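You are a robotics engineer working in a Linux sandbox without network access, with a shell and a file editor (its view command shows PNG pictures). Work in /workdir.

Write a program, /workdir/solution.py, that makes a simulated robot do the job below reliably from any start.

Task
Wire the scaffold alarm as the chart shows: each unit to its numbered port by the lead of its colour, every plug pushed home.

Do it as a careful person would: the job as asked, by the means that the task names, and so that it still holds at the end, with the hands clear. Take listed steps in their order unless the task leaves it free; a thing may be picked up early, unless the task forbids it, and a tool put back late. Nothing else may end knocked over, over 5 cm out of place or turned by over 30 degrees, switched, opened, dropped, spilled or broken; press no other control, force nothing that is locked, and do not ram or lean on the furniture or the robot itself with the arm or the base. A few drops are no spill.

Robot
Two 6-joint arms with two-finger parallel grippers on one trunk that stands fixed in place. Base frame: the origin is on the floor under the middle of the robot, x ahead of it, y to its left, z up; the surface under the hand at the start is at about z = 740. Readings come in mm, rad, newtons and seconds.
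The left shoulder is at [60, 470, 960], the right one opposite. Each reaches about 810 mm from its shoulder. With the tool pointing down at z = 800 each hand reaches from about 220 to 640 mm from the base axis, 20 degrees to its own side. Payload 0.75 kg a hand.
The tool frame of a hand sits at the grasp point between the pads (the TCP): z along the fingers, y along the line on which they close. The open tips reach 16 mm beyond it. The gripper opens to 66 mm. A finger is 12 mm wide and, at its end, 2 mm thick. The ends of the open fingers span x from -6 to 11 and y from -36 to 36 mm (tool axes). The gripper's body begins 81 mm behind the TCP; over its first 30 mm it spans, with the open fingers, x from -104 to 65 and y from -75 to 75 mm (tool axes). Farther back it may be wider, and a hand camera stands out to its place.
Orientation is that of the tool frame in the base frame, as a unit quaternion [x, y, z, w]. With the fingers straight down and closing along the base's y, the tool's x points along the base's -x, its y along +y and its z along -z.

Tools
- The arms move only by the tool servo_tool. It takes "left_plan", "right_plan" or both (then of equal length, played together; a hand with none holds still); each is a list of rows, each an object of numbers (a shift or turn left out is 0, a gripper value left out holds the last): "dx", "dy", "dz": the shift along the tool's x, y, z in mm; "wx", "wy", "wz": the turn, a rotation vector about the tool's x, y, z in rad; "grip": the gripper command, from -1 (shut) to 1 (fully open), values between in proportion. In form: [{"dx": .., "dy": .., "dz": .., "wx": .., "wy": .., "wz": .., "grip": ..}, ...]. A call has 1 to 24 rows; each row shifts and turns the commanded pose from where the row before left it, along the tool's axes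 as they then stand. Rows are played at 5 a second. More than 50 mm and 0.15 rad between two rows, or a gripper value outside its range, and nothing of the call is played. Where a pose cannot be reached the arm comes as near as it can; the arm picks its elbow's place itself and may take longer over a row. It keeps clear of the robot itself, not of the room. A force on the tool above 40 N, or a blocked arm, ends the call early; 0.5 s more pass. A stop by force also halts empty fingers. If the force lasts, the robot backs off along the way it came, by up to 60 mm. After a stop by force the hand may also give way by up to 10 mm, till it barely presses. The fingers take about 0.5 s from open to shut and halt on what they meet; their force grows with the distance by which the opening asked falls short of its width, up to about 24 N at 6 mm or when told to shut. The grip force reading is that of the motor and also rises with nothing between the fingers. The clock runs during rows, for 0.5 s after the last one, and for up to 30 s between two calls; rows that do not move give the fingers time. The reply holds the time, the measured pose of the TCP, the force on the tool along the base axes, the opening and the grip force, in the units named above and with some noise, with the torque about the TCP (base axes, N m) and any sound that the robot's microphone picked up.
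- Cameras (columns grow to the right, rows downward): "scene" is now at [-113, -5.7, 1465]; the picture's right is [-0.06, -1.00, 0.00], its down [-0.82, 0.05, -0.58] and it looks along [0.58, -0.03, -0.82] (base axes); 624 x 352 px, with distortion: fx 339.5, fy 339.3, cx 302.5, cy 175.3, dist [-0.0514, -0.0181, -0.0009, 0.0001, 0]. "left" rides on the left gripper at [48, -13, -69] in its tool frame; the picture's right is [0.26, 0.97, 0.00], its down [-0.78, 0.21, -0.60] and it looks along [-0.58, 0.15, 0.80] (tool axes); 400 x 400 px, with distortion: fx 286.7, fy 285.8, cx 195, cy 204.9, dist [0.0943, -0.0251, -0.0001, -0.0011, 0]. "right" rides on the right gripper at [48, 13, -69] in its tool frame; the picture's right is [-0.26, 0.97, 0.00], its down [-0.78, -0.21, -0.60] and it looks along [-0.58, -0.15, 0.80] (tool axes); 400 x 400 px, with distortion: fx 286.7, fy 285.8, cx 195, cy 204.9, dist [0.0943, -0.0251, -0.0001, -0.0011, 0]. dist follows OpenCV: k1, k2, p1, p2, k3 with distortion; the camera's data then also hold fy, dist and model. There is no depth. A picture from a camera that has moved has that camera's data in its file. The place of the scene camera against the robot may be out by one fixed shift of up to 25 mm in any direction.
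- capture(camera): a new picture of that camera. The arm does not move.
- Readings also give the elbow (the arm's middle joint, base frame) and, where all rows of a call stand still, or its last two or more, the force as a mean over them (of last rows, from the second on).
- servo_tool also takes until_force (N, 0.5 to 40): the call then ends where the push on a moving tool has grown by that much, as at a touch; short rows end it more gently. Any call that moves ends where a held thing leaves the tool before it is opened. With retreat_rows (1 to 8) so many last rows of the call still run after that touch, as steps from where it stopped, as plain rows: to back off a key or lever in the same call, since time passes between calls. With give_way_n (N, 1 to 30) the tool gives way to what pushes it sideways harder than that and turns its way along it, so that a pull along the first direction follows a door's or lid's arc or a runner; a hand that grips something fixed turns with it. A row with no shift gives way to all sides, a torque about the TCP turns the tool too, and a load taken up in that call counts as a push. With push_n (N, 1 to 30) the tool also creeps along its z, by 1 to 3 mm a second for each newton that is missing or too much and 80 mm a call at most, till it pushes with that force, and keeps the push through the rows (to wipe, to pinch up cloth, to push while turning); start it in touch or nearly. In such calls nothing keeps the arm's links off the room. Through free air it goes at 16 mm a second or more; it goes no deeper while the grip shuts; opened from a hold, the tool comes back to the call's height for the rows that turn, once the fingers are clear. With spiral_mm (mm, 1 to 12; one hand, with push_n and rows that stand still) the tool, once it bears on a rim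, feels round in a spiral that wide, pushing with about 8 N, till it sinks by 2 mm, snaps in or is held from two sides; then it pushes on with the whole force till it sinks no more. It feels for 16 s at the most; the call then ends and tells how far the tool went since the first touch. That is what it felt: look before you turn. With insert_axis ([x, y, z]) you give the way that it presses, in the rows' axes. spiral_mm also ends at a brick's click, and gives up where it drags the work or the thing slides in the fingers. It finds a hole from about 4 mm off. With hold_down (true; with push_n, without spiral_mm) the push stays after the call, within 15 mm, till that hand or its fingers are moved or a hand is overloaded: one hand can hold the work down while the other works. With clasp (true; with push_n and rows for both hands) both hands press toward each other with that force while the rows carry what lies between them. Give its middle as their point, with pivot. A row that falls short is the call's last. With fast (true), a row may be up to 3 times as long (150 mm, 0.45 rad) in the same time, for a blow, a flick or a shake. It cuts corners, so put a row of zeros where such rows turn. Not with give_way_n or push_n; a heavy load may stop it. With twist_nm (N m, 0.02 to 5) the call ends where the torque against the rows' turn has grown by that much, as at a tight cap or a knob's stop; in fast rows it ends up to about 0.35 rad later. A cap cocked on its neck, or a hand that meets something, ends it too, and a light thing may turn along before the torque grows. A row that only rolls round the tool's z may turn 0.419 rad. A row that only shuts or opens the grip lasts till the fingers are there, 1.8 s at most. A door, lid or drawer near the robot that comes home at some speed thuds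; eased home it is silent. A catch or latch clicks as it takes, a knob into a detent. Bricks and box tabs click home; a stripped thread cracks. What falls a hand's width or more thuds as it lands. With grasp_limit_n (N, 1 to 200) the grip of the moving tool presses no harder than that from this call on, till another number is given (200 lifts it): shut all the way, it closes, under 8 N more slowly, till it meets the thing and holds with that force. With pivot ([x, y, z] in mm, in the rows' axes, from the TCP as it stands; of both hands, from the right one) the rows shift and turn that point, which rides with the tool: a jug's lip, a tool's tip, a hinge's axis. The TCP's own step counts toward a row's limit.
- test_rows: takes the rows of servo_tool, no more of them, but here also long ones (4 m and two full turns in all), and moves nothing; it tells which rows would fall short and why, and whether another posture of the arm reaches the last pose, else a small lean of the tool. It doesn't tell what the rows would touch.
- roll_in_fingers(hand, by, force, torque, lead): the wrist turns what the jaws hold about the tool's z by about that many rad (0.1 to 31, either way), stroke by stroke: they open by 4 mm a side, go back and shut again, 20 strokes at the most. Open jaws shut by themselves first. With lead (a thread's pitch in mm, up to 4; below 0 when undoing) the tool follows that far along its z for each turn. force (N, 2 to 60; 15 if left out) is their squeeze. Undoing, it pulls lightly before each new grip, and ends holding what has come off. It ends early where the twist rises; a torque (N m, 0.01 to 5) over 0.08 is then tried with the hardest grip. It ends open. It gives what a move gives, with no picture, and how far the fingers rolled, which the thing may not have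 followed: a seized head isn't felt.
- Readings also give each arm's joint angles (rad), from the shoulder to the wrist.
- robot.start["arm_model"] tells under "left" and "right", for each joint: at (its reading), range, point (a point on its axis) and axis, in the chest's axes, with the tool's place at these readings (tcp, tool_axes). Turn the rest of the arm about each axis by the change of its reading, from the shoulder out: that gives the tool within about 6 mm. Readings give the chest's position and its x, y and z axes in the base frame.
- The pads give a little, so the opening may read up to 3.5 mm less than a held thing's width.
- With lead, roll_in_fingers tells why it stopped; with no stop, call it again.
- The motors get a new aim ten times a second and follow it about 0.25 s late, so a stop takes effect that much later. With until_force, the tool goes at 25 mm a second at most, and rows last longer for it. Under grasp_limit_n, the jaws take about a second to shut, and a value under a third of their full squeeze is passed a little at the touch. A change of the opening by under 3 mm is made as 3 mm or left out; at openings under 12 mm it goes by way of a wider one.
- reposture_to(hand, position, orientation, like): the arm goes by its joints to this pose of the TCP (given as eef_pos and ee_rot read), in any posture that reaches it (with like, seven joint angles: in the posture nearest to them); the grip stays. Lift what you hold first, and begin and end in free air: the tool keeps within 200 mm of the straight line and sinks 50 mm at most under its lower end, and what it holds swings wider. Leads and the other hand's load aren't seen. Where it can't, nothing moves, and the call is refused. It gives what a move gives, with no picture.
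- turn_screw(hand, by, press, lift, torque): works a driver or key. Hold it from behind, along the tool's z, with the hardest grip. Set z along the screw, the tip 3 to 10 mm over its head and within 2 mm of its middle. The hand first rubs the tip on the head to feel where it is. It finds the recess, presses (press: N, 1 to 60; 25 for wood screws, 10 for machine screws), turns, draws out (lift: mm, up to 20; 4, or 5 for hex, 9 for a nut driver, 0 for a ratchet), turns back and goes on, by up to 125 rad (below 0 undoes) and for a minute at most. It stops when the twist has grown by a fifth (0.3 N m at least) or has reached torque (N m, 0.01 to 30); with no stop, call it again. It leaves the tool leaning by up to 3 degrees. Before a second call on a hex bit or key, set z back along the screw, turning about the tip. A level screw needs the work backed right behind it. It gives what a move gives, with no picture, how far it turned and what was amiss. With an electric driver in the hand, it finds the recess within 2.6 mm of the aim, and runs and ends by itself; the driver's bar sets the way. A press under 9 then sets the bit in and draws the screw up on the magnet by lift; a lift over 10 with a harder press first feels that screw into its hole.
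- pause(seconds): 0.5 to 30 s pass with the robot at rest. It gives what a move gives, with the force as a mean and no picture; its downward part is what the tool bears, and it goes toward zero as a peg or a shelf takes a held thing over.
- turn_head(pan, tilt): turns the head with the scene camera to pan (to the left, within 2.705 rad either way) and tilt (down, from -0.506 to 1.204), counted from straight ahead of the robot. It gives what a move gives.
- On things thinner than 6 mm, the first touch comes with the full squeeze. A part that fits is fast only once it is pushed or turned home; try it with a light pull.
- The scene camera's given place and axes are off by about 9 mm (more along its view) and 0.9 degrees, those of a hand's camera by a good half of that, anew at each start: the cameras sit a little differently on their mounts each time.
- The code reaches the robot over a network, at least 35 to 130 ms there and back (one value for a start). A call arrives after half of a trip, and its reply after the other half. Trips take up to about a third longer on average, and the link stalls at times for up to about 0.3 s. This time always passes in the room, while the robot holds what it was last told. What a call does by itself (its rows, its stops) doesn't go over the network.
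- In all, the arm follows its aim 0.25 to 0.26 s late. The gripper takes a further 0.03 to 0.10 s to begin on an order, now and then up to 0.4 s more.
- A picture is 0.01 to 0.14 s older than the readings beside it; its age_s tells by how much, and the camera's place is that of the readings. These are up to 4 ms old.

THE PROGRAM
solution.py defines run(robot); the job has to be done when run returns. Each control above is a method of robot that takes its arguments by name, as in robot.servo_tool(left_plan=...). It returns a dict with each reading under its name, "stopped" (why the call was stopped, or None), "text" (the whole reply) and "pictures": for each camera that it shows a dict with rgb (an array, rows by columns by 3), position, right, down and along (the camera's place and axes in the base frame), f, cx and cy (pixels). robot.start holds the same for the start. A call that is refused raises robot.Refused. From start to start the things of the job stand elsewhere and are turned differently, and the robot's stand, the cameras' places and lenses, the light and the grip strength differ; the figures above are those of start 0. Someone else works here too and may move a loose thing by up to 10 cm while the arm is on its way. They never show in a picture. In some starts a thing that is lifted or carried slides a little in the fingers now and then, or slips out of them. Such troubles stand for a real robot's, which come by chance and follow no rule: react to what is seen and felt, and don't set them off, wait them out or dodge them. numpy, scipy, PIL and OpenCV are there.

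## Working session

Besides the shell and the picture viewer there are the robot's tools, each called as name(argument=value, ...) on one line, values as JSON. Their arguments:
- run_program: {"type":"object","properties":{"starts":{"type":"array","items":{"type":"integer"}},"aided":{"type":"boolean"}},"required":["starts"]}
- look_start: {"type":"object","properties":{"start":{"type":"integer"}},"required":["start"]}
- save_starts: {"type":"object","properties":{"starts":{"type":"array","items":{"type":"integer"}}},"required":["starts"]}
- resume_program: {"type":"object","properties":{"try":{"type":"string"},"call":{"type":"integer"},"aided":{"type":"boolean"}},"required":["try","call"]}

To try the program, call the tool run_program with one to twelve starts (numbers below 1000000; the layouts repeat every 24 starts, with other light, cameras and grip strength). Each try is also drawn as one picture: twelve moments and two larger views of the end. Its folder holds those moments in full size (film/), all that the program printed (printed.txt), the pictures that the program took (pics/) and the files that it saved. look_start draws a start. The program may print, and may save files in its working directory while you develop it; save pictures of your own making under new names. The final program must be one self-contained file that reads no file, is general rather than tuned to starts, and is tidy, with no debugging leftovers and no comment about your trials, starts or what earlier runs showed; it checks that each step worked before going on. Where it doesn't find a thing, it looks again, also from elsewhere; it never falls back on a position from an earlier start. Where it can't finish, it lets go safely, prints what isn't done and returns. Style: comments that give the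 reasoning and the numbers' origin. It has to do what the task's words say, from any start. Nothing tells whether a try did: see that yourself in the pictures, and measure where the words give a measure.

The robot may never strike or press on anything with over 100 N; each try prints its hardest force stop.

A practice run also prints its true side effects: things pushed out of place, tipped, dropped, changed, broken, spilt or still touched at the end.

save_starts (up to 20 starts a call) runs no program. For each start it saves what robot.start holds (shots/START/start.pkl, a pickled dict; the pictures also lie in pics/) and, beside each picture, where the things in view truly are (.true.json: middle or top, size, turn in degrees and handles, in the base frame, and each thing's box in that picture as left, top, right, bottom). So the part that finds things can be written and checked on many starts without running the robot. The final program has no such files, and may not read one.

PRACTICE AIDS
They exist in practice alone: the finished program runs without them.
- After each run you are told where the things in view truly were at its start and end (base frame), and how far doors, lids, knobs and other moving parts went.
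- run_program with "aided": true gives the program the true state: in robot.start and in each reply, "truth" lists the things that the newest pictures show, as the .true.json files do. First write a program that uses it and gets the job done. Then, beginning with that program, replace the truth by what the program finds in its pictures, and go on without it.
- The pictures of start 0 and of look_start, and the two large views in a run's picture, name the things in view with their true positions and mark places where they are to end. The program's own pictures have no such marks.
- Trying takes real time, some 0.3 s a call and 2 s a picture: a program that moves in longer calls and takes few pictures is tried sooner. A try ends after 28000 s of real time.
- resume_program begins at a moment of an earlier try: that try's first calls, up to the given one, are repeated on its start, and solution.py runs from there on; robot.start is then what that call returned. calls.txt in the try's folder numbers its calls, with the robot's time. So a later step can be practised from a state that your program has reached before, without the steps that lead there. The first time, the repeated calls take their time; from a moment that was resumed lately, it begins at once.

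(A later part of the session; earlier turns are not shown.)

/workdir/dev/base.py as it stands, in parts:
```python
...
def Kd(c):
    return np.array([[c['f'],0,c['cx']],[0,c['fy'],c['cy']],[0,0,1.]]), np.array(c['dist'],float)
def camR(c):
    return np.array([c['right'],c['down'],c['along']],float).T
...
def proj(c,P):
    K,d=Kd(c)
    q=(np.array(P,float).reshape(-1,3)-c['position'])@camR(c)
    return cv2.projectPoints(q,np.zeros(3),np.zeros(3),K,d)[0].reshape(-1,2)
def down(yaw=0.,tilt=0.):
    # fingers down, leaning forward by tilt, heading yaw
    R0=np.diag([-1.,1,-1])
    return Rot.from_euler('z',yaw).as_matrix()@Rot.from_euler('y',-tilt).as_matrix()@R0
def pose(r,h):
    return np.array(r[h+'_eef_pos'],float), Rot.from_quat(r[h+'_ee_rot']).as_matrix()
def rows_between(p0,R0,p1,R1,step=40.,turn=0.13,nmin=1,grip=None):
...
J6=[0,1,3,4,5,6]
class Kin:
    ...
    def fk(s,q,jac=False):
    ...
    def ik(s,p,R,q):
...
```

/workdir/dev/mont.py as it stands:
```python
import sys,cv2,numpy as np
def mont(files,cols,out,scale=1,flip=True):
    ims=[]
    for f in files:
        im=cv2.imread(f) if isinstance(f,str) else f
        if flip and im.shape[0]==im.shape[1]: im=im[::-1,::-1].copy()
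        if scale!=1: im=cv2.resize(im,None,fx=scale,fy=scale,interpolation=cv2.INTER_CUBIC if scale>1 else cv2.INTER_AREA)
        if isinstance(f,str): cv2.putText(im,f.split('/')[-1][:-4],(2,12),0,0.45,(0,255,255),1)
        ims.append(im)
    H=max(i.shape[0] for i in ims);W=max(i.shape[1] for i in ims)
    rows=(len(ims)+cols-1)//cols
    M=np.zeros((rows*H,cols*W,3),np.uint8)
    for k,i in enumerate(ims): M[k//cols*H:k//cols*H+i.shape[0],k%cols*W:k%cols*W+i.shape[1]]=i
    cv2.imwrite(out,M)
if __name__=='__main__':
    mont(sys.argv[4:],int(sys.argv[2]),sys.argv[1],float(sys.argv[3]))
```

View /workdir/runs/003_start9/film.png

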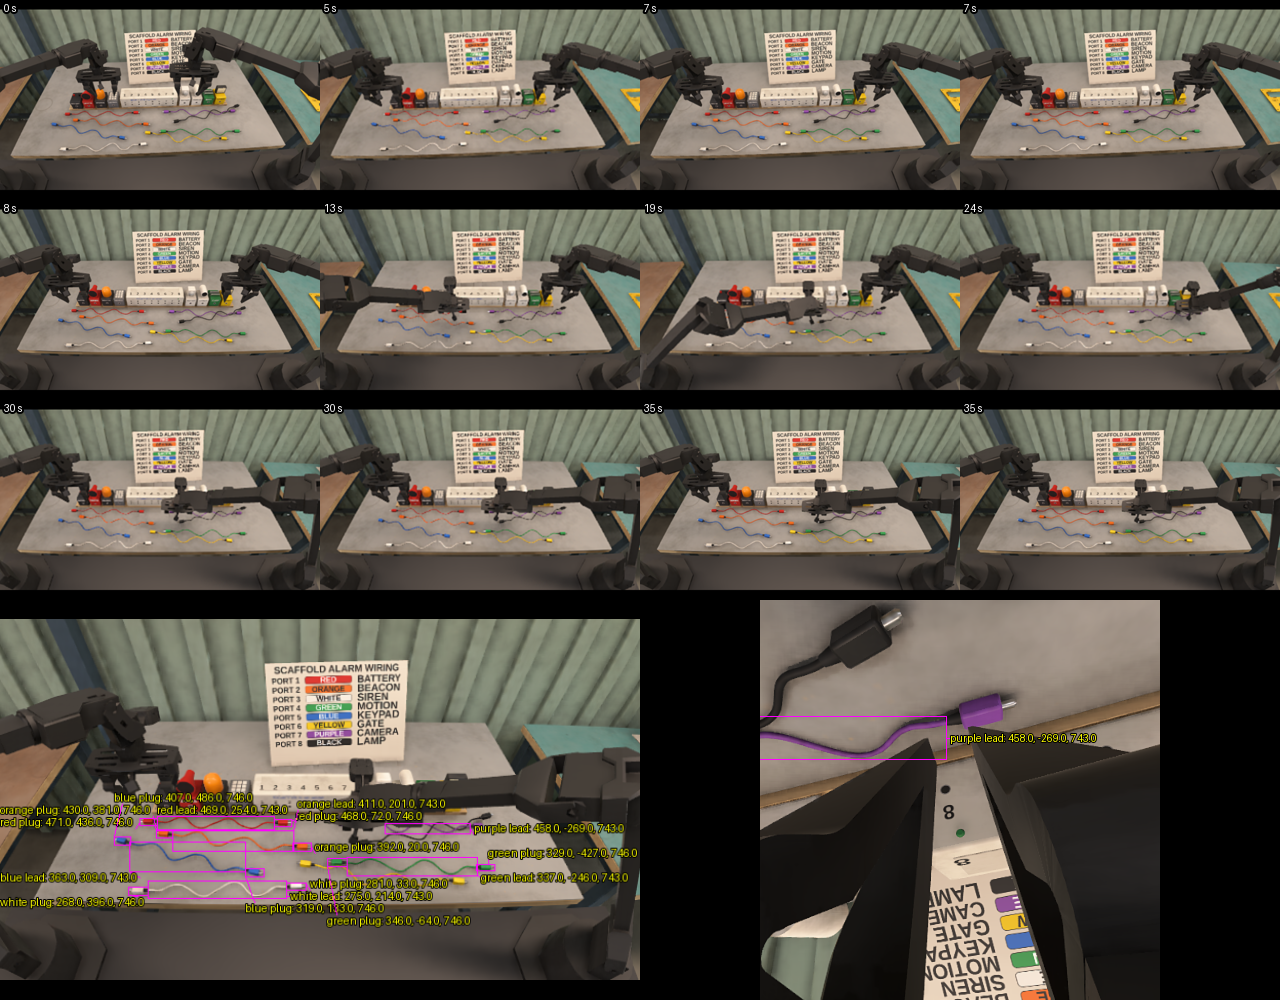

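```bash
cd /workdir
cat > dev/e2.py <<'EOF'
LOG=[]
def ori(yaw,tilt,roll):
    return Rot.from_euler('ZXY',[yaw,roll,-tilt],degrees=True).as_matrix()@np.diag([-1.,1,-1])
def run(robot):
    cmd={h:pose(robot.start,h) for h in ('left','right')}
    last={}
    def go(h,p,R,grip=None,tag='',**k):
        p=np.array(p,float)
        rows=rows_between(*cmd[h],p,R,grip=grip)
        while rows:
            r=robot.servo_tool(**{h+'_plan':rows[:24]},**k); rows=rows[24:]
        cmd[h]=(p,R); r['cmd']=(h,p,R); r['tag']=tag; LOG.append(r); last[h]=r
        if r['stopped']: print(r['stopped'])
        return r
    def cap(h):
        r=robot.capture(camera=h); r['read']=last[h]; r['hand']=h; LOG.append(r); return r
    LOG.append(robot.start)
    go('left',[300,400,1000],down(0,0)); go('right',[300,-400,1000],down(0,0))
    for h,s in (('left',1),('right',-1)):
        for p,o in [([400,400,850],(0,20,0)),([400,330,820],(0,20,0)),([410,260,810],(0,20,0)),([380,200,870],(0,10,0)),([420,130,810],(0,30,0)),
                    ([420,60,810],(0,30,-20)),([420,0,810],(0,35,-25)),([380,0,870],(0,20,-25)),([380,60,870],(-30,20,0)),([380,200,870],(-60,20,0)),
                    ([380,250,850],(-90,25,0)),([380,350,870],(-45,20,0)),([380,300,870],(0,0,0)),([380,200,870],(40,20,0)),([380,200,850],(70,25,0)),
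                    ([380,100,870],(45,20,0)),([330,200,950],(0,10,0)),([330,350,950],(0,10,0))]:
            go(h,[p[0],s*p[1],p[2]],ori(s*o[0],o[1],s*o[2]),tag='survey'); cap(h)
        for g in (0.3,-0.2,-0.6,-1,1):
            go(h,*cmd[h],grip=g); go(h,*cmd[h]); cap(h)
        if h=='left':
            R=ori(0,30,-15); p=np.array([440,60,830.])
            go(h,p,R)
            for ax in (2,1,0):
                for d in [2]*6+[-2]*12+[2]*6:
                    p=p.copy(); p[ax]+=d
                    go(h,p,R,tag='step%d'%ax)
        go(h,[300,s*400,1000],down(0,0))
    pickle.dump(LOG,open('log.pkl','wb'))
EOF
cat dev/base.py dev/e2.py > solution.py
```

```text
(no output)
```

run_program(starts=[9])

```text
start 9: the program ran to its end; ended at 138 s after 179 calls; force stops 0; side effects: none; picture: runs/004_start9/film.png
truly, at the start (base frame, mm): red lead middle [469.0, 254.0, 743.0]; red plug middle [471.0, 436.0, 746.0], turned -45.0 degrees; red plug middle [468.0, 72.0, 746.0], turned -43.0 degrees; white lead middle [275.0, 214.0, 743.0]; white plug middle [268.0, 396.0, 746.0], turned -43.0 degrees; white plug middle [281.0, 33.0, 746.0], turned -46.0 degrees; orange lead middle [411.0, 201.0, 743.0]; orange plug middle [430.0, 381.0, 746.0], turned -51.0 degrees; orange plug middle [392.0, 20.0, 746.0], turned -51.0 degrees; blue lead middle [363.0, 309.0, 743.0]; blue plug middle [407.0, 486.0, 746.0], turned -58.0 degrees; blue plug middle [319.0, 133.0, 746.0], turned -60.0 degrees; green lead middle [337.0, -246.0, 743.0]; green plug middle [346.0, -64.0, 746.0], turned -54.0 degrees; green plug middle [329.0, -427.0, 746.0], turned -51.0 degrees; purple lead middle [458.0, -269.0, 743.0]
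truly, at the end (base frame, mm): red lead middle [469.0, 254.0, 743.0]; red plug middle [471.0, 436.0, 746.0], turned -45.0 degrees; red plug middle [468.0, 72.0, 746.0], turned -43.0 degrees; white lead middle [275.0, 214.0, 743.0]; white plug middle [268.0, 396.0, 746.0], turned -43.0 degrees; white plug middle [281.0, 33.0, 746.0], turned -46.0 degrees; orange lead middle [411.0, 201.0, 743.0]; orange plug middle [430.0, 381.0, 746.0], turned -51.0 degrees; orange plug middle [392.0, 20.0, 746.0], turned -51.0 degrees; blue lead middle [363.0, 309.0, 743.0]; blue plug middle [407.0, 486.0, 746.0], turned -58.0 degrees; blue plug middle [319.0, 133.0, 746.0], turned -60.0 degrees; green lead middle [337.0, -246.0, 743.0]; green plug middle [346.0, -64.0, 746.0], turned -54.0 degrees; green plug middle [329.0, -427.0, 746.0], turned -51.0 degrees; purple lead middle [458.0, -269.0, 743.0]
```

```bash
cd /workdir; ls runs; cat > dev/a2.py <<'EOF'
exec(open('dev/base.py').read())
import glob
np.set_printoptions(precision=1)
L=pickle.load(open(sorted(glob.glob('runs/*_start9'))[-1]+'/log.pkl','rb'))
S=L[0]
K={h:Kin(S['arm_model'][h],np.array([0,0,960.])) for h in ('left','right')}
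for r in L:
    if not r.get('tag','').startswith('step'): continue
    h,p,R=r['cmd']
    q=np.array(r[h+'_joint angles'])[J6]
    pm,Rm=pose(r,h)
    qc=K[h].ik(p,R,q)
    print(p-[440,60,830],pm-[440,60,830],((q-qc)*1000).round().astype(int),np.round(r[h+'_contact_force']).astype(int))
EOF
python3 dev/a2.py
```

```text
003_start9
004_start9
[0. 0. 2.] [-0.1  0.9  2.5] [ -1  -3   4 -13  -2   9] [-5  8  0]
[0. 0. 4.] [-0.3  1.   2.7] [-1  1  4 -9  0  7] [-4  8 -1]
[0. 0. 6.] [-0.7  1.3  2.5] [-1  5  3 -9  1  6] [-4  5 -2]
[0. 0. 8.] [-1.2  1.8  2.1] [-1  9  4 -9  0  4] [-2  5 -2]
[ 0.  0. 10.] [-0.9  1.4  3. ] [-1 13  1 -8  2  2] [-3  4 -3]
[ 0.  0. 12.] [-1.1  1.6  3. ] [-1 16  1 -9 -2  5] [ 0  1 -4]
[ 0.  0. 10.] [-0.8  1.6  3.2] [-1 13  0 -4  3 -2] [-2  2 -3]
[0. 0. 8.] [-0.4  1.6  3.6] [-1  9 -1 -4  7 -1] [ 1 -1  0]
[0. 0. 6.] [-0.1  1.1  4. ] [-1  5 -2 -2 10 -2] [ 1 -1  1]
[0. 0. 4.] [0.5 0.7 4.4] [-1  1 -3 -2  8  0] [ 3 -4  1]
[0. 0. 2.] [1.  0.1 5.1] [-1 -3 -4 -6  9  2] [ 1 -2  2]
[0. 0. 0.] [ 1.6 -0.7  5.3] [-1 -7 -4 -5  8  1] [ 1 -2  2]
[ 0.  0. -2.] [ 1.8 -0.9  5.4] [ -1 -11  -5  -3  10  -2] [-2  2  3]
[ 0.  0. -4.] [ 1.8 -1.   3.8] [ -1 -12  -5  -2   9  -4] [-2  2  4]
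[ 0.  0. -6.] [ 1.8 -1.   1.9] [ -1 -12  -6   0  10  -4] [-1  2  4]
[ 0.  0. -8.] [ 1.9 -1.4 -0.6] [ -1 -11  -7   0  10  -3] [-2  2  4]
[  0.   0. -10.] [ 2.  -1.6 -3.3] [ -1 -10  -7  -2   9  -2] [-2  1  3]
[  0.   0. -12.] [ 2.4 -1.8 -3.7] [ -1 -12  -6  -6   8   3] [ 1 -2  4]
[  0.   0. -10.] [ 1.9 -1.1 -4.8] [ -1  -6  -3 -11   4   9] [ 3 -2  2]
[ 0.  0. -8.] [ 1.4 -0.3 -5.7] [ -1  -2   0 -16  -2  15] [ 2 -2  0]
[ 0.  0. -6.] [ 0.9 -0.1 -6.5] [ -1   2   1 -14  -4  14] [ 0 -1 -1]
[ 0.  0. -4.] [-0.2  0.6 -6.8] [ -1   6   2 -12  -3  10] [1 0 0]
[ 0.  0. -2.] [-0.8  1.1 -7.6] [  1  10   2 -10  -1   7] [-1  1 -2]
[0. 0. 0.] [-0.9  1.8 -7.6] [  1  14   3 -12  -1  10] [ 1 -1 -4]
[0. 2. 0.] [-1.   2.  -7.7] [ 2 19 -5 -8  3  7] [ 5 -7 -4]
[0. 4. 0.] [-1.7  4.2 -9.8] [ 4 21 -7 -6  7  4] [ 6 -9 -3]
[0. 6. 0.] [ -1.5   5.7 -10.8] [  4  25 -10  -6  10   4] [ 5 -9 -4]
[0. 8. 0.] [ -2.6   9.2 -13.8] [ 5 29 -6 -6  7  3] [  6 -10  -5]
[ 0. 10.  0.] [ -3.    9.9 -14.3] [ 6 31 -9 -4  9  2] [ 7 -9 -5]
[ 0. 12.  0.] [ -2.6  12.8 -14.4] [ 6 30 -9 -6  8  2] [  8 -11  -5]
[ 0. 10.  0.] [ -2.5  12.9 -14.2] [ 1 26  1 -8  4  2] [ 4 -6 -4]
[0. 8. 0.] [ -2.4  12.7 -13.9] [  0  22   6 -10   0   5] [-1  2 -6]
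[0. 6. 0.] [ -0.6   9.7 -10.2] [-3 18  4 -9 -2  4] [-2  3 -3]
[0. 4. 0.] [-0.9  7.5 -8.6] [-2 12  7 -9 -4  2] [-3  4 -2]
[0. 2. 0.] [-0.3  5.4 -6.5] [ -3   8   8 -10  -4   3] [-2  4 -2]
[0. 0. 0.] [ 0.   2.9 -4.2] [ -2   3   7 -12  -5   4] [-3  6 -1]
[ 0. -2.  0.] [-0.3  1.3 -3. ] [ -3  -1  11 -14  -6   4] [-4  6 -1]
[ 0. -4.  0.] [ 0.1  0.3 -1.6] [ -4  -5  14 -13  -7   5] [-4  7 -1]
[ 0. -6.  0.] [ 0.4 -2.4  1.1] [ -2 -10  14 -12  -5   6] [-5  8  0]
[ 0. -8.  0.] [ 0.9 -5.1  3.9] [ -4 -12  12 -10  -3   6] [-5  9  1]
[  0. -10.   0.] [ 1.2 -8.7  4.9] [ -3 -13   8  -9  -2   5] [-6  9  2]
[  0. -12.   0.] [  0.8 -10.8   5. ] [ -2 -14  10  -9  -4   5] [-6  9  1]
[  0. -10.   0.] [  0.8 -11.    5. ] [ 0 -7 -1 -7  1  3] [-3  3  3]
[ 0. -8.  0.] [ 0.4 -9.7  3.5] [ 3 -3 -4 -8  4  4] [ 2 -4  3]
[ 0. -6.  0.] [ 0.9 -7.1  1.5] [ 1  1 -5 -6  6  3] [ 2 -4  1]
[ 0. -4.  0.] [-0.1 -4.7 -1.3] [ 3  6 -5 -8  6  2] [ 4 -5  2]
[ 0. -2.  0.] [ 0.8 -3.  -2. ] [  3  10 -11  -5   8   1] [ 3 -6  0]
[0. 0. 0.] [ 0.1 -0.4 -4.9] [ 1 14 -9 -5  8  1] [ 4 -6 -1]
[2. 0. 0.] [ 0.4  0.  -5. ] [ 5 11 -3 -9  7  5] [-1  0 -1]
[4. 0. 0.] [ 1.6  1.  -4.7] [ 3  8  4 -9  6  5] [-4  5 -1]
[6. 0. 0.] [ 4.5  0.6 -2.8] [ 3  4  2 -7  5  3] [-3  6  0]
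[8. 0. 0.] [ 6.1  0.5 -1.7] [ 3  1  4 -7  4  4] [-5  6 -1]
[10.  0.  0.] [8.6 0.1 0.3] [ 2 -2  4 -9  3  3] [-5  7  2]
[12.  0.  0.] [11.2 -0.8  2.8] [  5  -6   1 -10   2   5] [-6  7  2]
[10.  0.  0.] [11.3 -0.8  2.9] [-1 -2 -5 -4  3  0] [-1  2  2]
[8. 0. 0.] [10.3  0.4  1.1] [-2  1 -6 -4  4 -1] [ 2 -4  0]
[6. 0. 0.] [ 7.9 -0.5  0.2] [ 0  4 -7 -3  5  0] [ 4 -4  0]
[4. 0. 0.] [ 5.4  0.5 -2.3] [-1  8 -6 -5  6  1] [ 4 -5  0]
[2. 0. 0.] [ 3.6  1.1 -3.5] [-2 11 -6 -5  7  2] [ 4 -5 -1]
[0. 0. 0.] [ 1.   1.6 -5.5] [-2 14 -5 -5  6  1] [ 5 -6  0]
[-2.  0.  0.] [-0.1  1.9 -6.6] [-4 18 -8 -5  7 -1] [ 6 -6 -1]
[-4.  0.  0.] [-3.9  2.7 -9.4] [-1 19 -3 -9  5  7] [ 6 -8 -2]
[-6.  0.  0.] [-5.6  1.3 -9.5] [ 0 22 -8 -6  6  3] [ 5 -7 -2]
[-8.  0.  0.] [ -7.9   1.  -10.3] [ -1  25 -10  -6   5   4] [ 7 -9 -3]
[-10.   0.   0.] [ -9.1   2.3 -12.1] [-2 28 -9 -2  6 -2] [ 7 -9 -4]
[-12.   0.   0.] [-12.    3.1 -13.9] [-3 27 -6 -4  6 -1] [ 6 -9 -4]
[-10.   0.   0.] [-12.2   3.1 -13.8] [ 1 24  1 -9  5  7] [ 6 -8 -4]
[-8.  0.  0.] [-11.6   3.5 -13.7] [  4  21   6 -15   4  12] [ 1 -3 -4]
[-6.  0.  0.] [ -9.7   3.2 -11.8] [  3  18   8 -13   3  10] [-2  1 -3]
[-4.  0.  0.] [ -7.8   2.8 -10.6] [  5  15   9 -14   2  10] [-2  2 -4]
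[-2.  0.  0.] [-5.6  1.2 -8. ] [  5  12   6 -10   3   8] [-3  2 -2]
[0. 0. 0.] [-2.   0.8 -5.3] [ 3  8  3 -8  2  3] [-4  5 -2]
```

```bash
cd /workdir
python3 dev/mont.py m1.png 6 0.7 $(ls runs/004_start9/pics/*left.png | grep -v 000_)
```

```text
(no output)
```

View /workdir/m1.png

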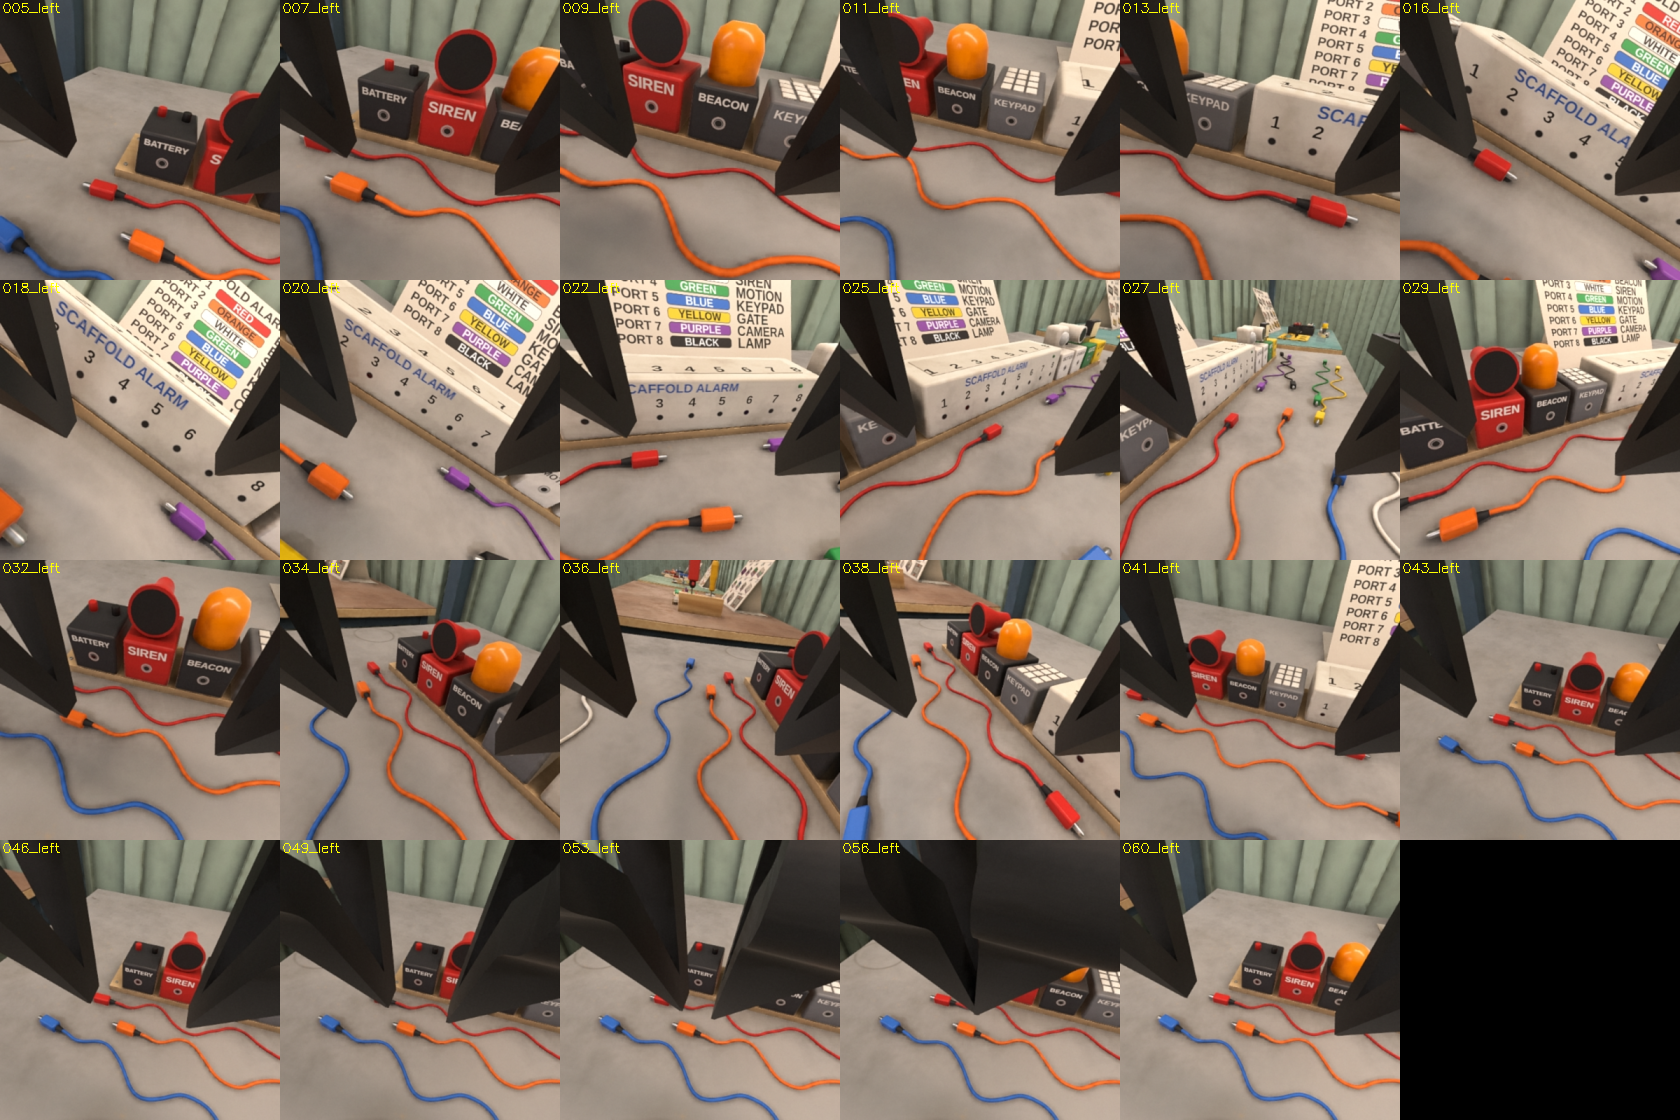

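```bash
cd /workdir; cat > dev/sfm.py <<'EOF'
exec(open('dev/base.py').read())
import sys,itertools
from scipy.optimize import least_squares
from scipy.sparse import lil_matrix
run=sys.argv[1]
L=pickle.load(open(run+'/log.pkl','rb'))
V=[]
for r in L:
    if 'read' in r and r['read'].get('tag')=='survey':
        c=r['pictures'][r['hand']]; V.append(dict(c=c,h=r['hand'],read=r['read']))
# finger mask: low temporal variance and dark
masks={}
for h in ('left','right'):
    st=np.array([v['c']['rgb'].mean(2) for v in V if v['h']==h])
    masks[h]=cv2.erode((np.percentile(st,90,axis=0)>75).astype(np.uint8),np.ones((9,9)))
sift=cv2.SIFT_create(contrastThreshold=0.02)
for v in V:
    g=cv2.resize(cv2.cvtColor(v['c']['rgb'],cv2.COLOR_RGB2GRAY),None,fx=2,fy=2,interpolation=cv2.INTER_CUBIC)
    sift=cv2.SIFT_create(contrastThreshold=0.02,enable_precise_upscale=True)
    kp,de=sift.detectAndCompute(g,cv2.resize(masks[v['h']],None,fx=2,fy=2))
    v['uv']=(np.array([k.pt for k in kp])+0.5)/2-0.5; de=np.sqrt(de/de.sum(1,keepdims=True)); v['de']=de
    K,d=Kd(v['c']); v['n']=cv2.undistortPoints(v['uv'].reshape(-1,1,2),K,d).reshape(-1,2)
    v['p']=np.array(v['c']['position']); v['R']=Rot.from_matrix(camR(v['c'])).as_matrix()
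def tri(P,D):
    D=D/np.linalg.norm(D,axis=1)[:,None]
    M=np.eye(3)-D[:,:,None]*D[:,None,:]
    return np.linalg.lstsq(M.sum(0),np.einsum('nij,nj->i',M,P),rcond=None)[0]
M={}
for a,b in itertools.combinations(range(len(V)),2):
    m=cv2.BFMatcher().knnMatch(V[a]['de'],V[b]['de'],2)
    m=np.array([(x.queryIdx,x.trainIdx) for x,y in m if x.distance<0.75*y.distance])
    if len(m)>=6: M[a,b]=m
def tracks(tol):
    par={}
    def f(x):
        while par.setdefault(x,x)!=x: x=par[x]
        return x
    for (a,b),m in M.items():
        A,B=V[a],V[b]
        da=np.c_[A['n'][m[:,0]],np.ones(len(m))]@A['R'].T; db=np.c_[B['n'][m[:,1]],np.ones(len(m))]@B['R'].T
        ok=[]
        for i in range(len(m)):
            X=tri(np.array([A['p'],B['p']]),np.array([da[i],db[i]]))
            qa=(X-A['p'])@A['R'];qb=(X-B['p'])@B['R']
            if qa[2]>50 and qb[2]>50 and X[2]>720 and np.linalg.norm(X-A['p'])<1500 and np.linalg.norm(qa[:2]/qa[2]-A['n'][m[i,0]])<tol and np.linalg.norm(qb[:2]/qb[2]-B['n'][m[i,1]])<tol: ok.append(i)
        if len(ok)>=5:
            for i in ok: par[f((a,m[i,0]))]=f((b,m[i,1]))
    T={}
    for x in par: T.setdefault(f(x),[]).append(x)
    return [t for t in T.values() if len({a for a,_ in t})==len(t) and len(t)>=3]
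p0=np.array([v['p'] for v in V]);R0=np.array([v['R'] for v in V]);n=len(V)
for tol in (0.05,0.02,0.006,0.004):
    T=tracks(tol)
    X=np.array([tri(np.array([V[a]['p'] for a,_ in t]),np.array([V[a]['R']@np.r_[V[a]['n'][i],1] for a,i in t])) for t in T])
    ci=np.array([a for t in T for a,_ in t]);pi=np.array([k for k,t in enumerate(T) for _ in t]);ob=np.array([V[a]['n'][i] for t in T for a,i in t])
    P=np.array([v['p'] for v in V]);R=np.array([v['R'] for v in V])
    for it in range(25):
        q=np.einsum('nji,nj->ni',R[ci],X[pi]-P[ci]); q[:,2]=np.maximum(q[:,2],20); e=(q[:,:2]/q[:,2:]-ob)*287
        s=max(0.5,tol*287*0.7**it); w=1/np.sqrt(1+(e**2).sum(1)/s**2)/0.4
        Jq=np.zeros((len(q),2,3));Jq[:,0,0]=Jq[:,1,1]=287/q[:,2];Jq[:,:,2]=-287*q[:,:2]/q[:,2:]**2
        JX=np.einsum('nij,nkj->nik',Jq,R[ci])*w[:,None,None]; d=X[pi]-P[ci]
        Jc=np.concatenate([-JX,np.cross(JX,d[:,None,:])],2); ew=e*w[:,None]
        U=np.zeros((n,6,6));np.add.at(U,ci,Jc.transpose(0,2,1)@Jc);gc=np.zeros((n,6));np.add.at(gc,ci,np.einsum('nij,ni->nj',Jc,ew))
        Vv=np.zeros((len(X),3,3));np.add.at(Vv,pi,JX.transpose(0,2,1)@JX);Vv+=np.eye(3)*1e-4;gx=np.zeros((len(X),3));np.add.at(gx,pi,np.einsum('nij,ni->nj',JX,ew))
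        W=np.zeros((len(X),n,6,3));W[pi,ci]=Jc.transpose(0,2,1)@JX;W=W.reshape(len(X),6*n,3)
        pr=np.r_[[1/8.**2]*3,[1/0.08**2]*3];U+=np.diag(pr)
        gc+=pr*np.c_[P-p0,Rot.from_matrix(R@R0.transpose(0,2,1)).as_rotvec()]
        Vi=np.linalg.inv(Vv);WV=W@Vi
        from scipy.linalg import block_diag
        S=block_diag(*U)-np.einsum('pik,pjk->ij',WV,W,optimize=True);g=gc.ravel()-np.einsum('pik,pk->i',WV,gx)
        dc=-np.linalg.solve(S,g);dx=-np.einsum('pij,pj->pi',Vi,gx+np.einsum('pik,i->pk',W,dc));dc=dc.reshape(n,6)
        P+=dc[:,:3];R=Rot.from_rotvec(dc[:,3:]).as_matrix()@R;X+=np.clip(dx,-50,50)
    for k,v in enumerate(V): v['p'],v['R']=P[k],R[k]
    print(tol,len(T),len(e),np.median(np.linalg.norm(e,axis=1)))
C=np.linalg.inv(S)
for k,v in enumerate(V):
    v['cnt']=int(((ci==k)&(np.linalg.norm(e,axis=1)<1.5)).sum()); v.pop('de')
    print(v['h'][0],v['cnt'],P[k]-p0[k],np.degrees(Rot.from_matrix(R[k]@R0[k].T).as_rotvec()))
pickle.dump((V,X,L[0]),open(run+'/sfm.pkl','wb'))
EOF
time python3 dev/sfm.py runs/004_start9
```

```text
0.05 1352 6241 0.16364376525302188
0.02 1575 7582 0.15645863121920758
0.006 1703 8367 0.14872931844042306
0.004 1708 8434 0.1472953810249301
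l 53 [3.46 1.44 1.54] [-0.73 -2.    0.22]
l 90 [1.31 2.07 0.19] [-1.82 -1.54 -0.47]
l 105 [-0.48  0.54 -0.32] [-2.1  -1.04 -0.72]
l 122 [-0.51 -0.03 -1.58] [-1.81 -1.43 -0.02]
l 167 [-4.05 -1.91 -0.98] [-2.24 -0.12 -0.93]
l 441 [-5.32 -3.27 -0.2 ] [-2.17  0.08 -0.99]
l 507 [-7.6  -3.41 -0.61] [-1.93  0.72 -1.34]
l 607 [-3.38 -3.81 -0.48] [-2.18 -0.88 -0.14]
l 628 [-2.74 -4.29 -2.03] [-2.22 -0.7  -0.17]
l 286 [ 0.48 -2.66 -1.44] [-1.08 -1.37  0.58]
l 45 [ 0.19 -0.29 -0.85] [ 0.4  -1.01  1.1 ]
l 317 [2.38 1.84 0.27] [-0.06 -1.63  0.8 ]
l 105 [-0.53  3.71 -3.49] [-1.31 -2.42  0.04]
l 109 [-2.7   0.37 -0.63] [-1.8  -1.33 -0.52]
l 60 [-4.24  2.14 -1.78] [-1.53 -1.66 -0.54]
l 83 [-4.59 -0.22 -1.77] [-1.84 -1.47 -0.43]
l 146 [-0.89 -1.13 -1.44] [-1.83 -1.51  0.04]
l 65 [ 2.14  0.49 -0.34] [-0.91 -2.04  0.18]
r 53 [ 0.58 -1.68  1.5 ] [ 2.31  0.23 -1.54]
r 153 [ 2.11 -0.91 -1.11] [ 2.36  0.36 -1.37]
r 171 [ 2.02 -0.06 -0.09] [ 2.45  0.74 -1.28]
r 204 [2.75 0.61 0.35] [ 2.66  0.98 -1.11]
r 468 [1.   0.2  2.14] [ 2.32  1.72 -1.07]
r 502 [ 2.95 -0.03  2.81] [ 2.21  1.37 -0.89]
r 579 [ 2.53 -0.36  3.3 ] [ 2.04  1.69 -0.7 ]
r 344 [4.69 0.83 3.71] [ 2.44  1.11 -0.92]
r 299 [2.89 4.83 2.38] [ 2.34  1.38 -0.88]
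r 109 [1.43 6.03 0.1 ] [ 1.97  0.23 -1.5 ]
r 14 [-1.72  5.42 -1.45] [ 1.48 -0.9  -1.86]
r 365 [ 2.56  1.68 -1.69] [ 1.86 -0.2  -1.58]
r 97 [ 3.22 -0.8  -1.95] [ 2.74  0.31 -1.24]
r 87 [-0.22 -2.74  0.66] [ 2.75  1.13 -0.94]
r 44 [-3.46 -3.2   0.88] [ 2.83  1.18 -0.88]
r 66 [-0.32 -2.02  2.76] [ 2.68  1.66 -0.66]
r 466 [2.21 0.72 2.02] [ 2.73  1.31 -0.7 ]
r 263 [ 1.84 -0.11 -0.39] [ 2.76  0.4  -0.8 ]
real	0m18.944s
user	0m26.193s
sys	0m1.610s
```

```bash
cd /workdir; cat > dev/a3.py <<'EOF'
exec(open('dev/base.py').read())
import sys
from scipy.optimize import least_squares
V,X,S=pickle.load(open(sys.argv[1]+'/sfm.pkl','rb'))
V=[v for v in V if v['cnt']>40]
K={h:Kin(S['arm_model'][h],np.array([0,0,960.])) for h in ('left','right')}
for v in V:
    h=v['h'];r=v['read'];pm,Rm=pose(r,h)
    v['mp']=Rm.T@(v['c']['position']-pm); v['mR']=Rm.T@camR(v['c'])
mount={h:(np.mean([v['mp'] for v in V if v['h']==h],0),Rot.from_matrix([v['mR'] for v in V if v['h']==h]).mean().as_matrix()) for h in K}
print(mount)
for v in V:
    h=v['h'];r=v['read'];Rc=Rot.from_matrix(camR(v['c'])).as_matrix();Rt=Rc@mount[h][1].T;pt=v['c']['position']-Rt@mount[h][0]
    q=K[h].ik(pt,Rt,np.array(r[h+'_joint angles'])[J6]);v['q']=q
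    k=K[h];p,R,J=k.fk(q,True)
    # gravity torques: hand 0.9kg at 100mm behind tcp, forearm 1.0 kg, upper arm 1.2kg
    Rr=np.eye(3);t=np.zeros(3);P=[];A=[]
    for i in range(6):
        A.append(Rr@k.ax[i]);P.append(Rr@k.pt[i]+t);Ri=cv2.Rodrigues(k.ax[i]*(q[i]-k.at[i]))[0];t=Rr@(k.pt[i]-Ri@k.pt[i])+t;Rr=Rr@Ri
    g=np.array([0,0,-9.81e-3]);com=[(6,0.9,p+R@[-8,0,-115]),(3,1.2,P[3]),(2,1.2,(P[1]+P[2])/2)]
    v['tau']=np.array([sum(m*A[i]@np.cross(c-P[i],g) for n,m,c in com if i<n) for i in range(6)])
    v['e']=q-k.ik(*r['cmd'][1:],q)
def model(x,v,mode):
    o=7+(0 if v['h']=='left' else 30);y=x[o:o+30]
    dq=y[:6].copy()
    if 's' in mode: dq+=y[12:18]*v['tau']
    if 'b' in mode: dq+=y[18:24]*np.tanh(v['tau']/0.05)
    if 'e' in mode: dq+=y[24:30]*v['e']*30
    p,R=K[v['h']].fk(v['q']+dq);mp,mR=mount[v['h']]
    return p+R@(mp+y[6:9]*100),R@Rot.from_rotvec(y[9:12]).as_matrix()@mR
def res(x,mode):
    G=Rot.from_rotvec(x[:3]).as_matrix();c=np.array([450,0,780.]);o=[]
    for v in V:
        p,R=model(x,v,mode)
        o.append(np.r_[(G@(v['p']-c))*(1+x[6])+c+x[3:6]*100-p,Rot.from_matrix(G@v['R']@R.T).as_rotvec()*200])
    return np.r_[np.ravel(o),x[7:]*10]
for mode in ('','s','sb','sbe'):
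    f=least_squares(res,np.zeros(67),args=(mode,),loss='soft_l1',f_scale=0.7);r=res(f.x,mode)[:6*len(V)].reshape(-1,6)
    print(mode,'rms mm',r[:,:3].std(0),'deg',np.degrees(r[:,3:].std(0)/200),'gauge',f.x[:7]*[57,57,57,100,100,100,100])
    for o in (7,37): print('   off',(f.x[o:o+6]*1000).round(),'mount',f.x[o+6:o+9]*100,(f.x[o+9:o+12]*1000).round(),'sag',(f.x[o+12:o+18]*1000).round(1),'bl',(f.x[o+18:o+24]*1000).round(),'e',f.x[o+24:o+30]*30)
    if mode=='s':
        x=f.x;G=Rot.from_rotvec(x[:3]).as_matrix();c=np.array([450,0,780.])
        for v in V: v['pw']=(G@(v['p']-c))*(1+x[6])+c+x[3:6]*100; v['Rw']=G@v['R']
        pickle.dump((V,(X-c)@G.T*(1+x[6])+c+x[3:6]*100),open(sys.argv[1]+'/sfm2.pkl','wb'))
EOF
time python3 dev/a3.py runs/004_start9
```

```text
{'left': (array([ 48.4 , -12.54, -69.62]), array([[ 0.25, -0.78, -0.58],
       [ 0.97,  0.2 ,  0.15],
       [ 0.  , -0.6 ,  0.8 ]])), 'right': (array([ 48.19,  12.8 , -69.88]), array([[-0.26, -0.77, -0.58],
       [ 0.97, -0.21, -0.15],
       [-0.  , -0.6 ,  0.8 ]]))}
 rms mm [0.42 0.6  0.53] deg [0.1  0.12 0.11] gauge [-0.61 -0.4   0.11  6.64 -4.19  2.23 -0.79]
   off [  6.  -2.   0.  -2. -41.   7.] mount [-2.46  1.02  5.21] [ 7. -4. -9.] sag [-0.  0.  0. -0.  0. -0.] bl [ 0.  0. -0.  0. -0. -0.] e [-0. -0. -0.  0. -0.  0.]
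   off [-14.  -0.  -3.  33. -17.  -7.] mount [-6.15 -1.8  -0.24] [-4.  5. -5.] sag [0. 0. 0. 0. 0. 0.] bl [0. 0. 0. 0. 0. 0.] e [0. 0. 0. 0. 0. 0.]
s rms mm [0.42 0.57 0.54] deg [0.1  0.11 0.11] gauge [-0.64 -0.29  0.1   5.56 -4.37  0.8  -0.86]
   off [  7.   1.   5.  -1. -43.   7.] mount [-2.57  1.    5.67] [ 8. -6. -9.] sag [ -0.   -0.3  -0.7   7.5   4.8 -15.7] bl [ 0.  0. -0.  0.  0.  0.] e [-0.  0. -0.  0. -0. -0.]
   off [-13.   1.   2.  33. -18.  -7.] mount [-6.2  -1.75  0.02] [-4.  4. -5.] sag [-0.  -0.1 -0.6  8.4  1.4 -9.9] bl [0. 0. 0. 0. 0. 0.] e [0. 0. 0. 0. 0. 0.]
sb rms mm [0.41 0.57 0.54] deg [0.1  0.11 0.11] gauge [-0.65 -0.32  0.11  5.69 -4.36  0.76 -0.85]
   off [  7.   0.   3.  -1. -43.   8.] mount [-2.57  0.98  5.82] [ 8. -7. -9.] sag [-0.  -0.3 -0.6 13.2  1.  -0.1] bl [-0.  0.  3. -1.  1. -2.] e [-0.  0.  0. -0.  0.  0.]
   off [-13.   1.   1.  32. -18.  -7.] mount [-6.19 -1.79  0.12] [-4.  4. -5.] sag [-0.  -0.1 -0.5  5.7  3.  -0.2] bl [-0.  1.  1.  1. -0. -2.] e [0. 0. 0. 0. 0. 0.]
sbe rms mm [0.41 0.57 0.53] deg [0.1  0.09 0.1 ] gauge [-0.64 -0.41  0.12  6.44 -4.36  1.99 -0.85]
   off [  6.  -1.   0.  -2. -41.   8.] mount [-2.4   0.95  5.56] [ 8. -5. -9.] sag [-0.  -0.2 -0.  12.5 -1.1 -0.1] bl [ 0. -1.  0. -2.  0. -1.] e [0.04 0.02 0.03 0.13 0.14 0.11]
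   off [-14.   0.  -1.  31. -17.  -7.] mount [-6.07 -1.82 -0.14] [-3.  5. -5.] sag [ 0.  -0.1 -0.1  2.7  3.2 -0.1] bl [-0.  0. -1.  0. -1. -1.] e [0.07 0.01 0.01 0.11 0.13 0.08]
real	0m26.302s
user	0m32.199s
sys	0m0.135s
```

```bash
cd /workdir
cat > dev/a4.py <<'EOF'
exec(open('dev/base.py').read())
V,X=pickle.load(open('runs/004_start9/sfm2.pkl','rb'))
m=(X[:,2]>755)&(X[:,2]<810)&(abs(X[:,0]-495)<12)
for y0 in range(-420,420,60):
    k=m&(X[:,1]>y0)&(X[:,1]<y0+60)
    if k.sum(): print(y0,k.sum(),np.median(X[k,0]).round(1),end=' | ')
m=(X[:,2]<760)&(X[:,0]<480)
print(np.percentile(X[m,2],[10,30,50,70,90]))
for v in V:
    c=dict(v['c']);c['position']=v['pw'];c['right'],c['down'],c['along']=v['Rw'].T;v['cw']=c
masks={}
for h in ('left','right'):
    st=np.array([v['c']['rgb'].mean(2) for v in V if v['h']==h])
    masks[h]=cv2.erode((np.percentile(st,90,axis=0)>75).astype(np.uint8),np.ones((9,9)))
    cv2.imwrite(f'mask_{h}.png',masks[h]*255)
def ortho(P):
    best=np.zeros(P.shape[:2]);out=np.zeros(P.shape,np.uint8)
    for v in V:
        c=v['cw'];q=(P-c['position'])@camR(c);uv=proj(c,P).reshape(*P.shape[:2],2).astype(np.float32)
        ok=cv2.remap(masks[v['h']],uv[...,0],uv[...,1],cv2.INTER_NEAREST)*(q[...,2]>30)*(np.linalg.norm(q[...,:2],axis=2)<q[...,2]*1.1)
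        d=P-c['position'];w=ok*(d[...,0]/np.linalg.norm(d,axis=2))**3/np.linalg.norm(d,axis=2)
        im=cv2.remap(c['rgb'],uv[...,0],uv[...,1],cv2.INTER_CUBIC);k=w>best;out[k]=im[k];best[k]=w[k]
    return out
if __name__=='__main__':
    import sys
    x=float(sys.argv[1])
    o=[]
    for y0 in (460,10):
        y,z=np.meshgrid(y0-np.arange(1410)/3,870-np.arange(420)/3)
        im=ortho(np.stack([y*0+x,y,z],2))[...,::-1].copy()
        for yy in range(y0//50*50,y0-470,-50): cv2.putText(im,'|%d'%yy,(int((y0-yy)*3)-2,415),0,0.4,(255,0,255),1)
        for zz in range(740,870,10): cv2.putText(im,'-%d'%zz,(0,int((870-zz)*3)+4),0,0.4,(255,0,255),1)
        o.append(im)
    cv2.imwrite('m1.png',np.vstack(o))
EOF
python3 dev/a4.py 497
```

```text
-420 26 502.3 | -360 43 502.9 | -300 42 503.0 | -240 21 503.5 | -120 10 504.0 | -60 49 504.0 | 0 60 504.3 | 60 27 504.2 | 120 11 504.2 | 180 45 504.6 | 240 49 504.7 | 300 55 504.7 | 360 35 505.3 | [738.47 743.76 747.13 748.36 751.36]
```

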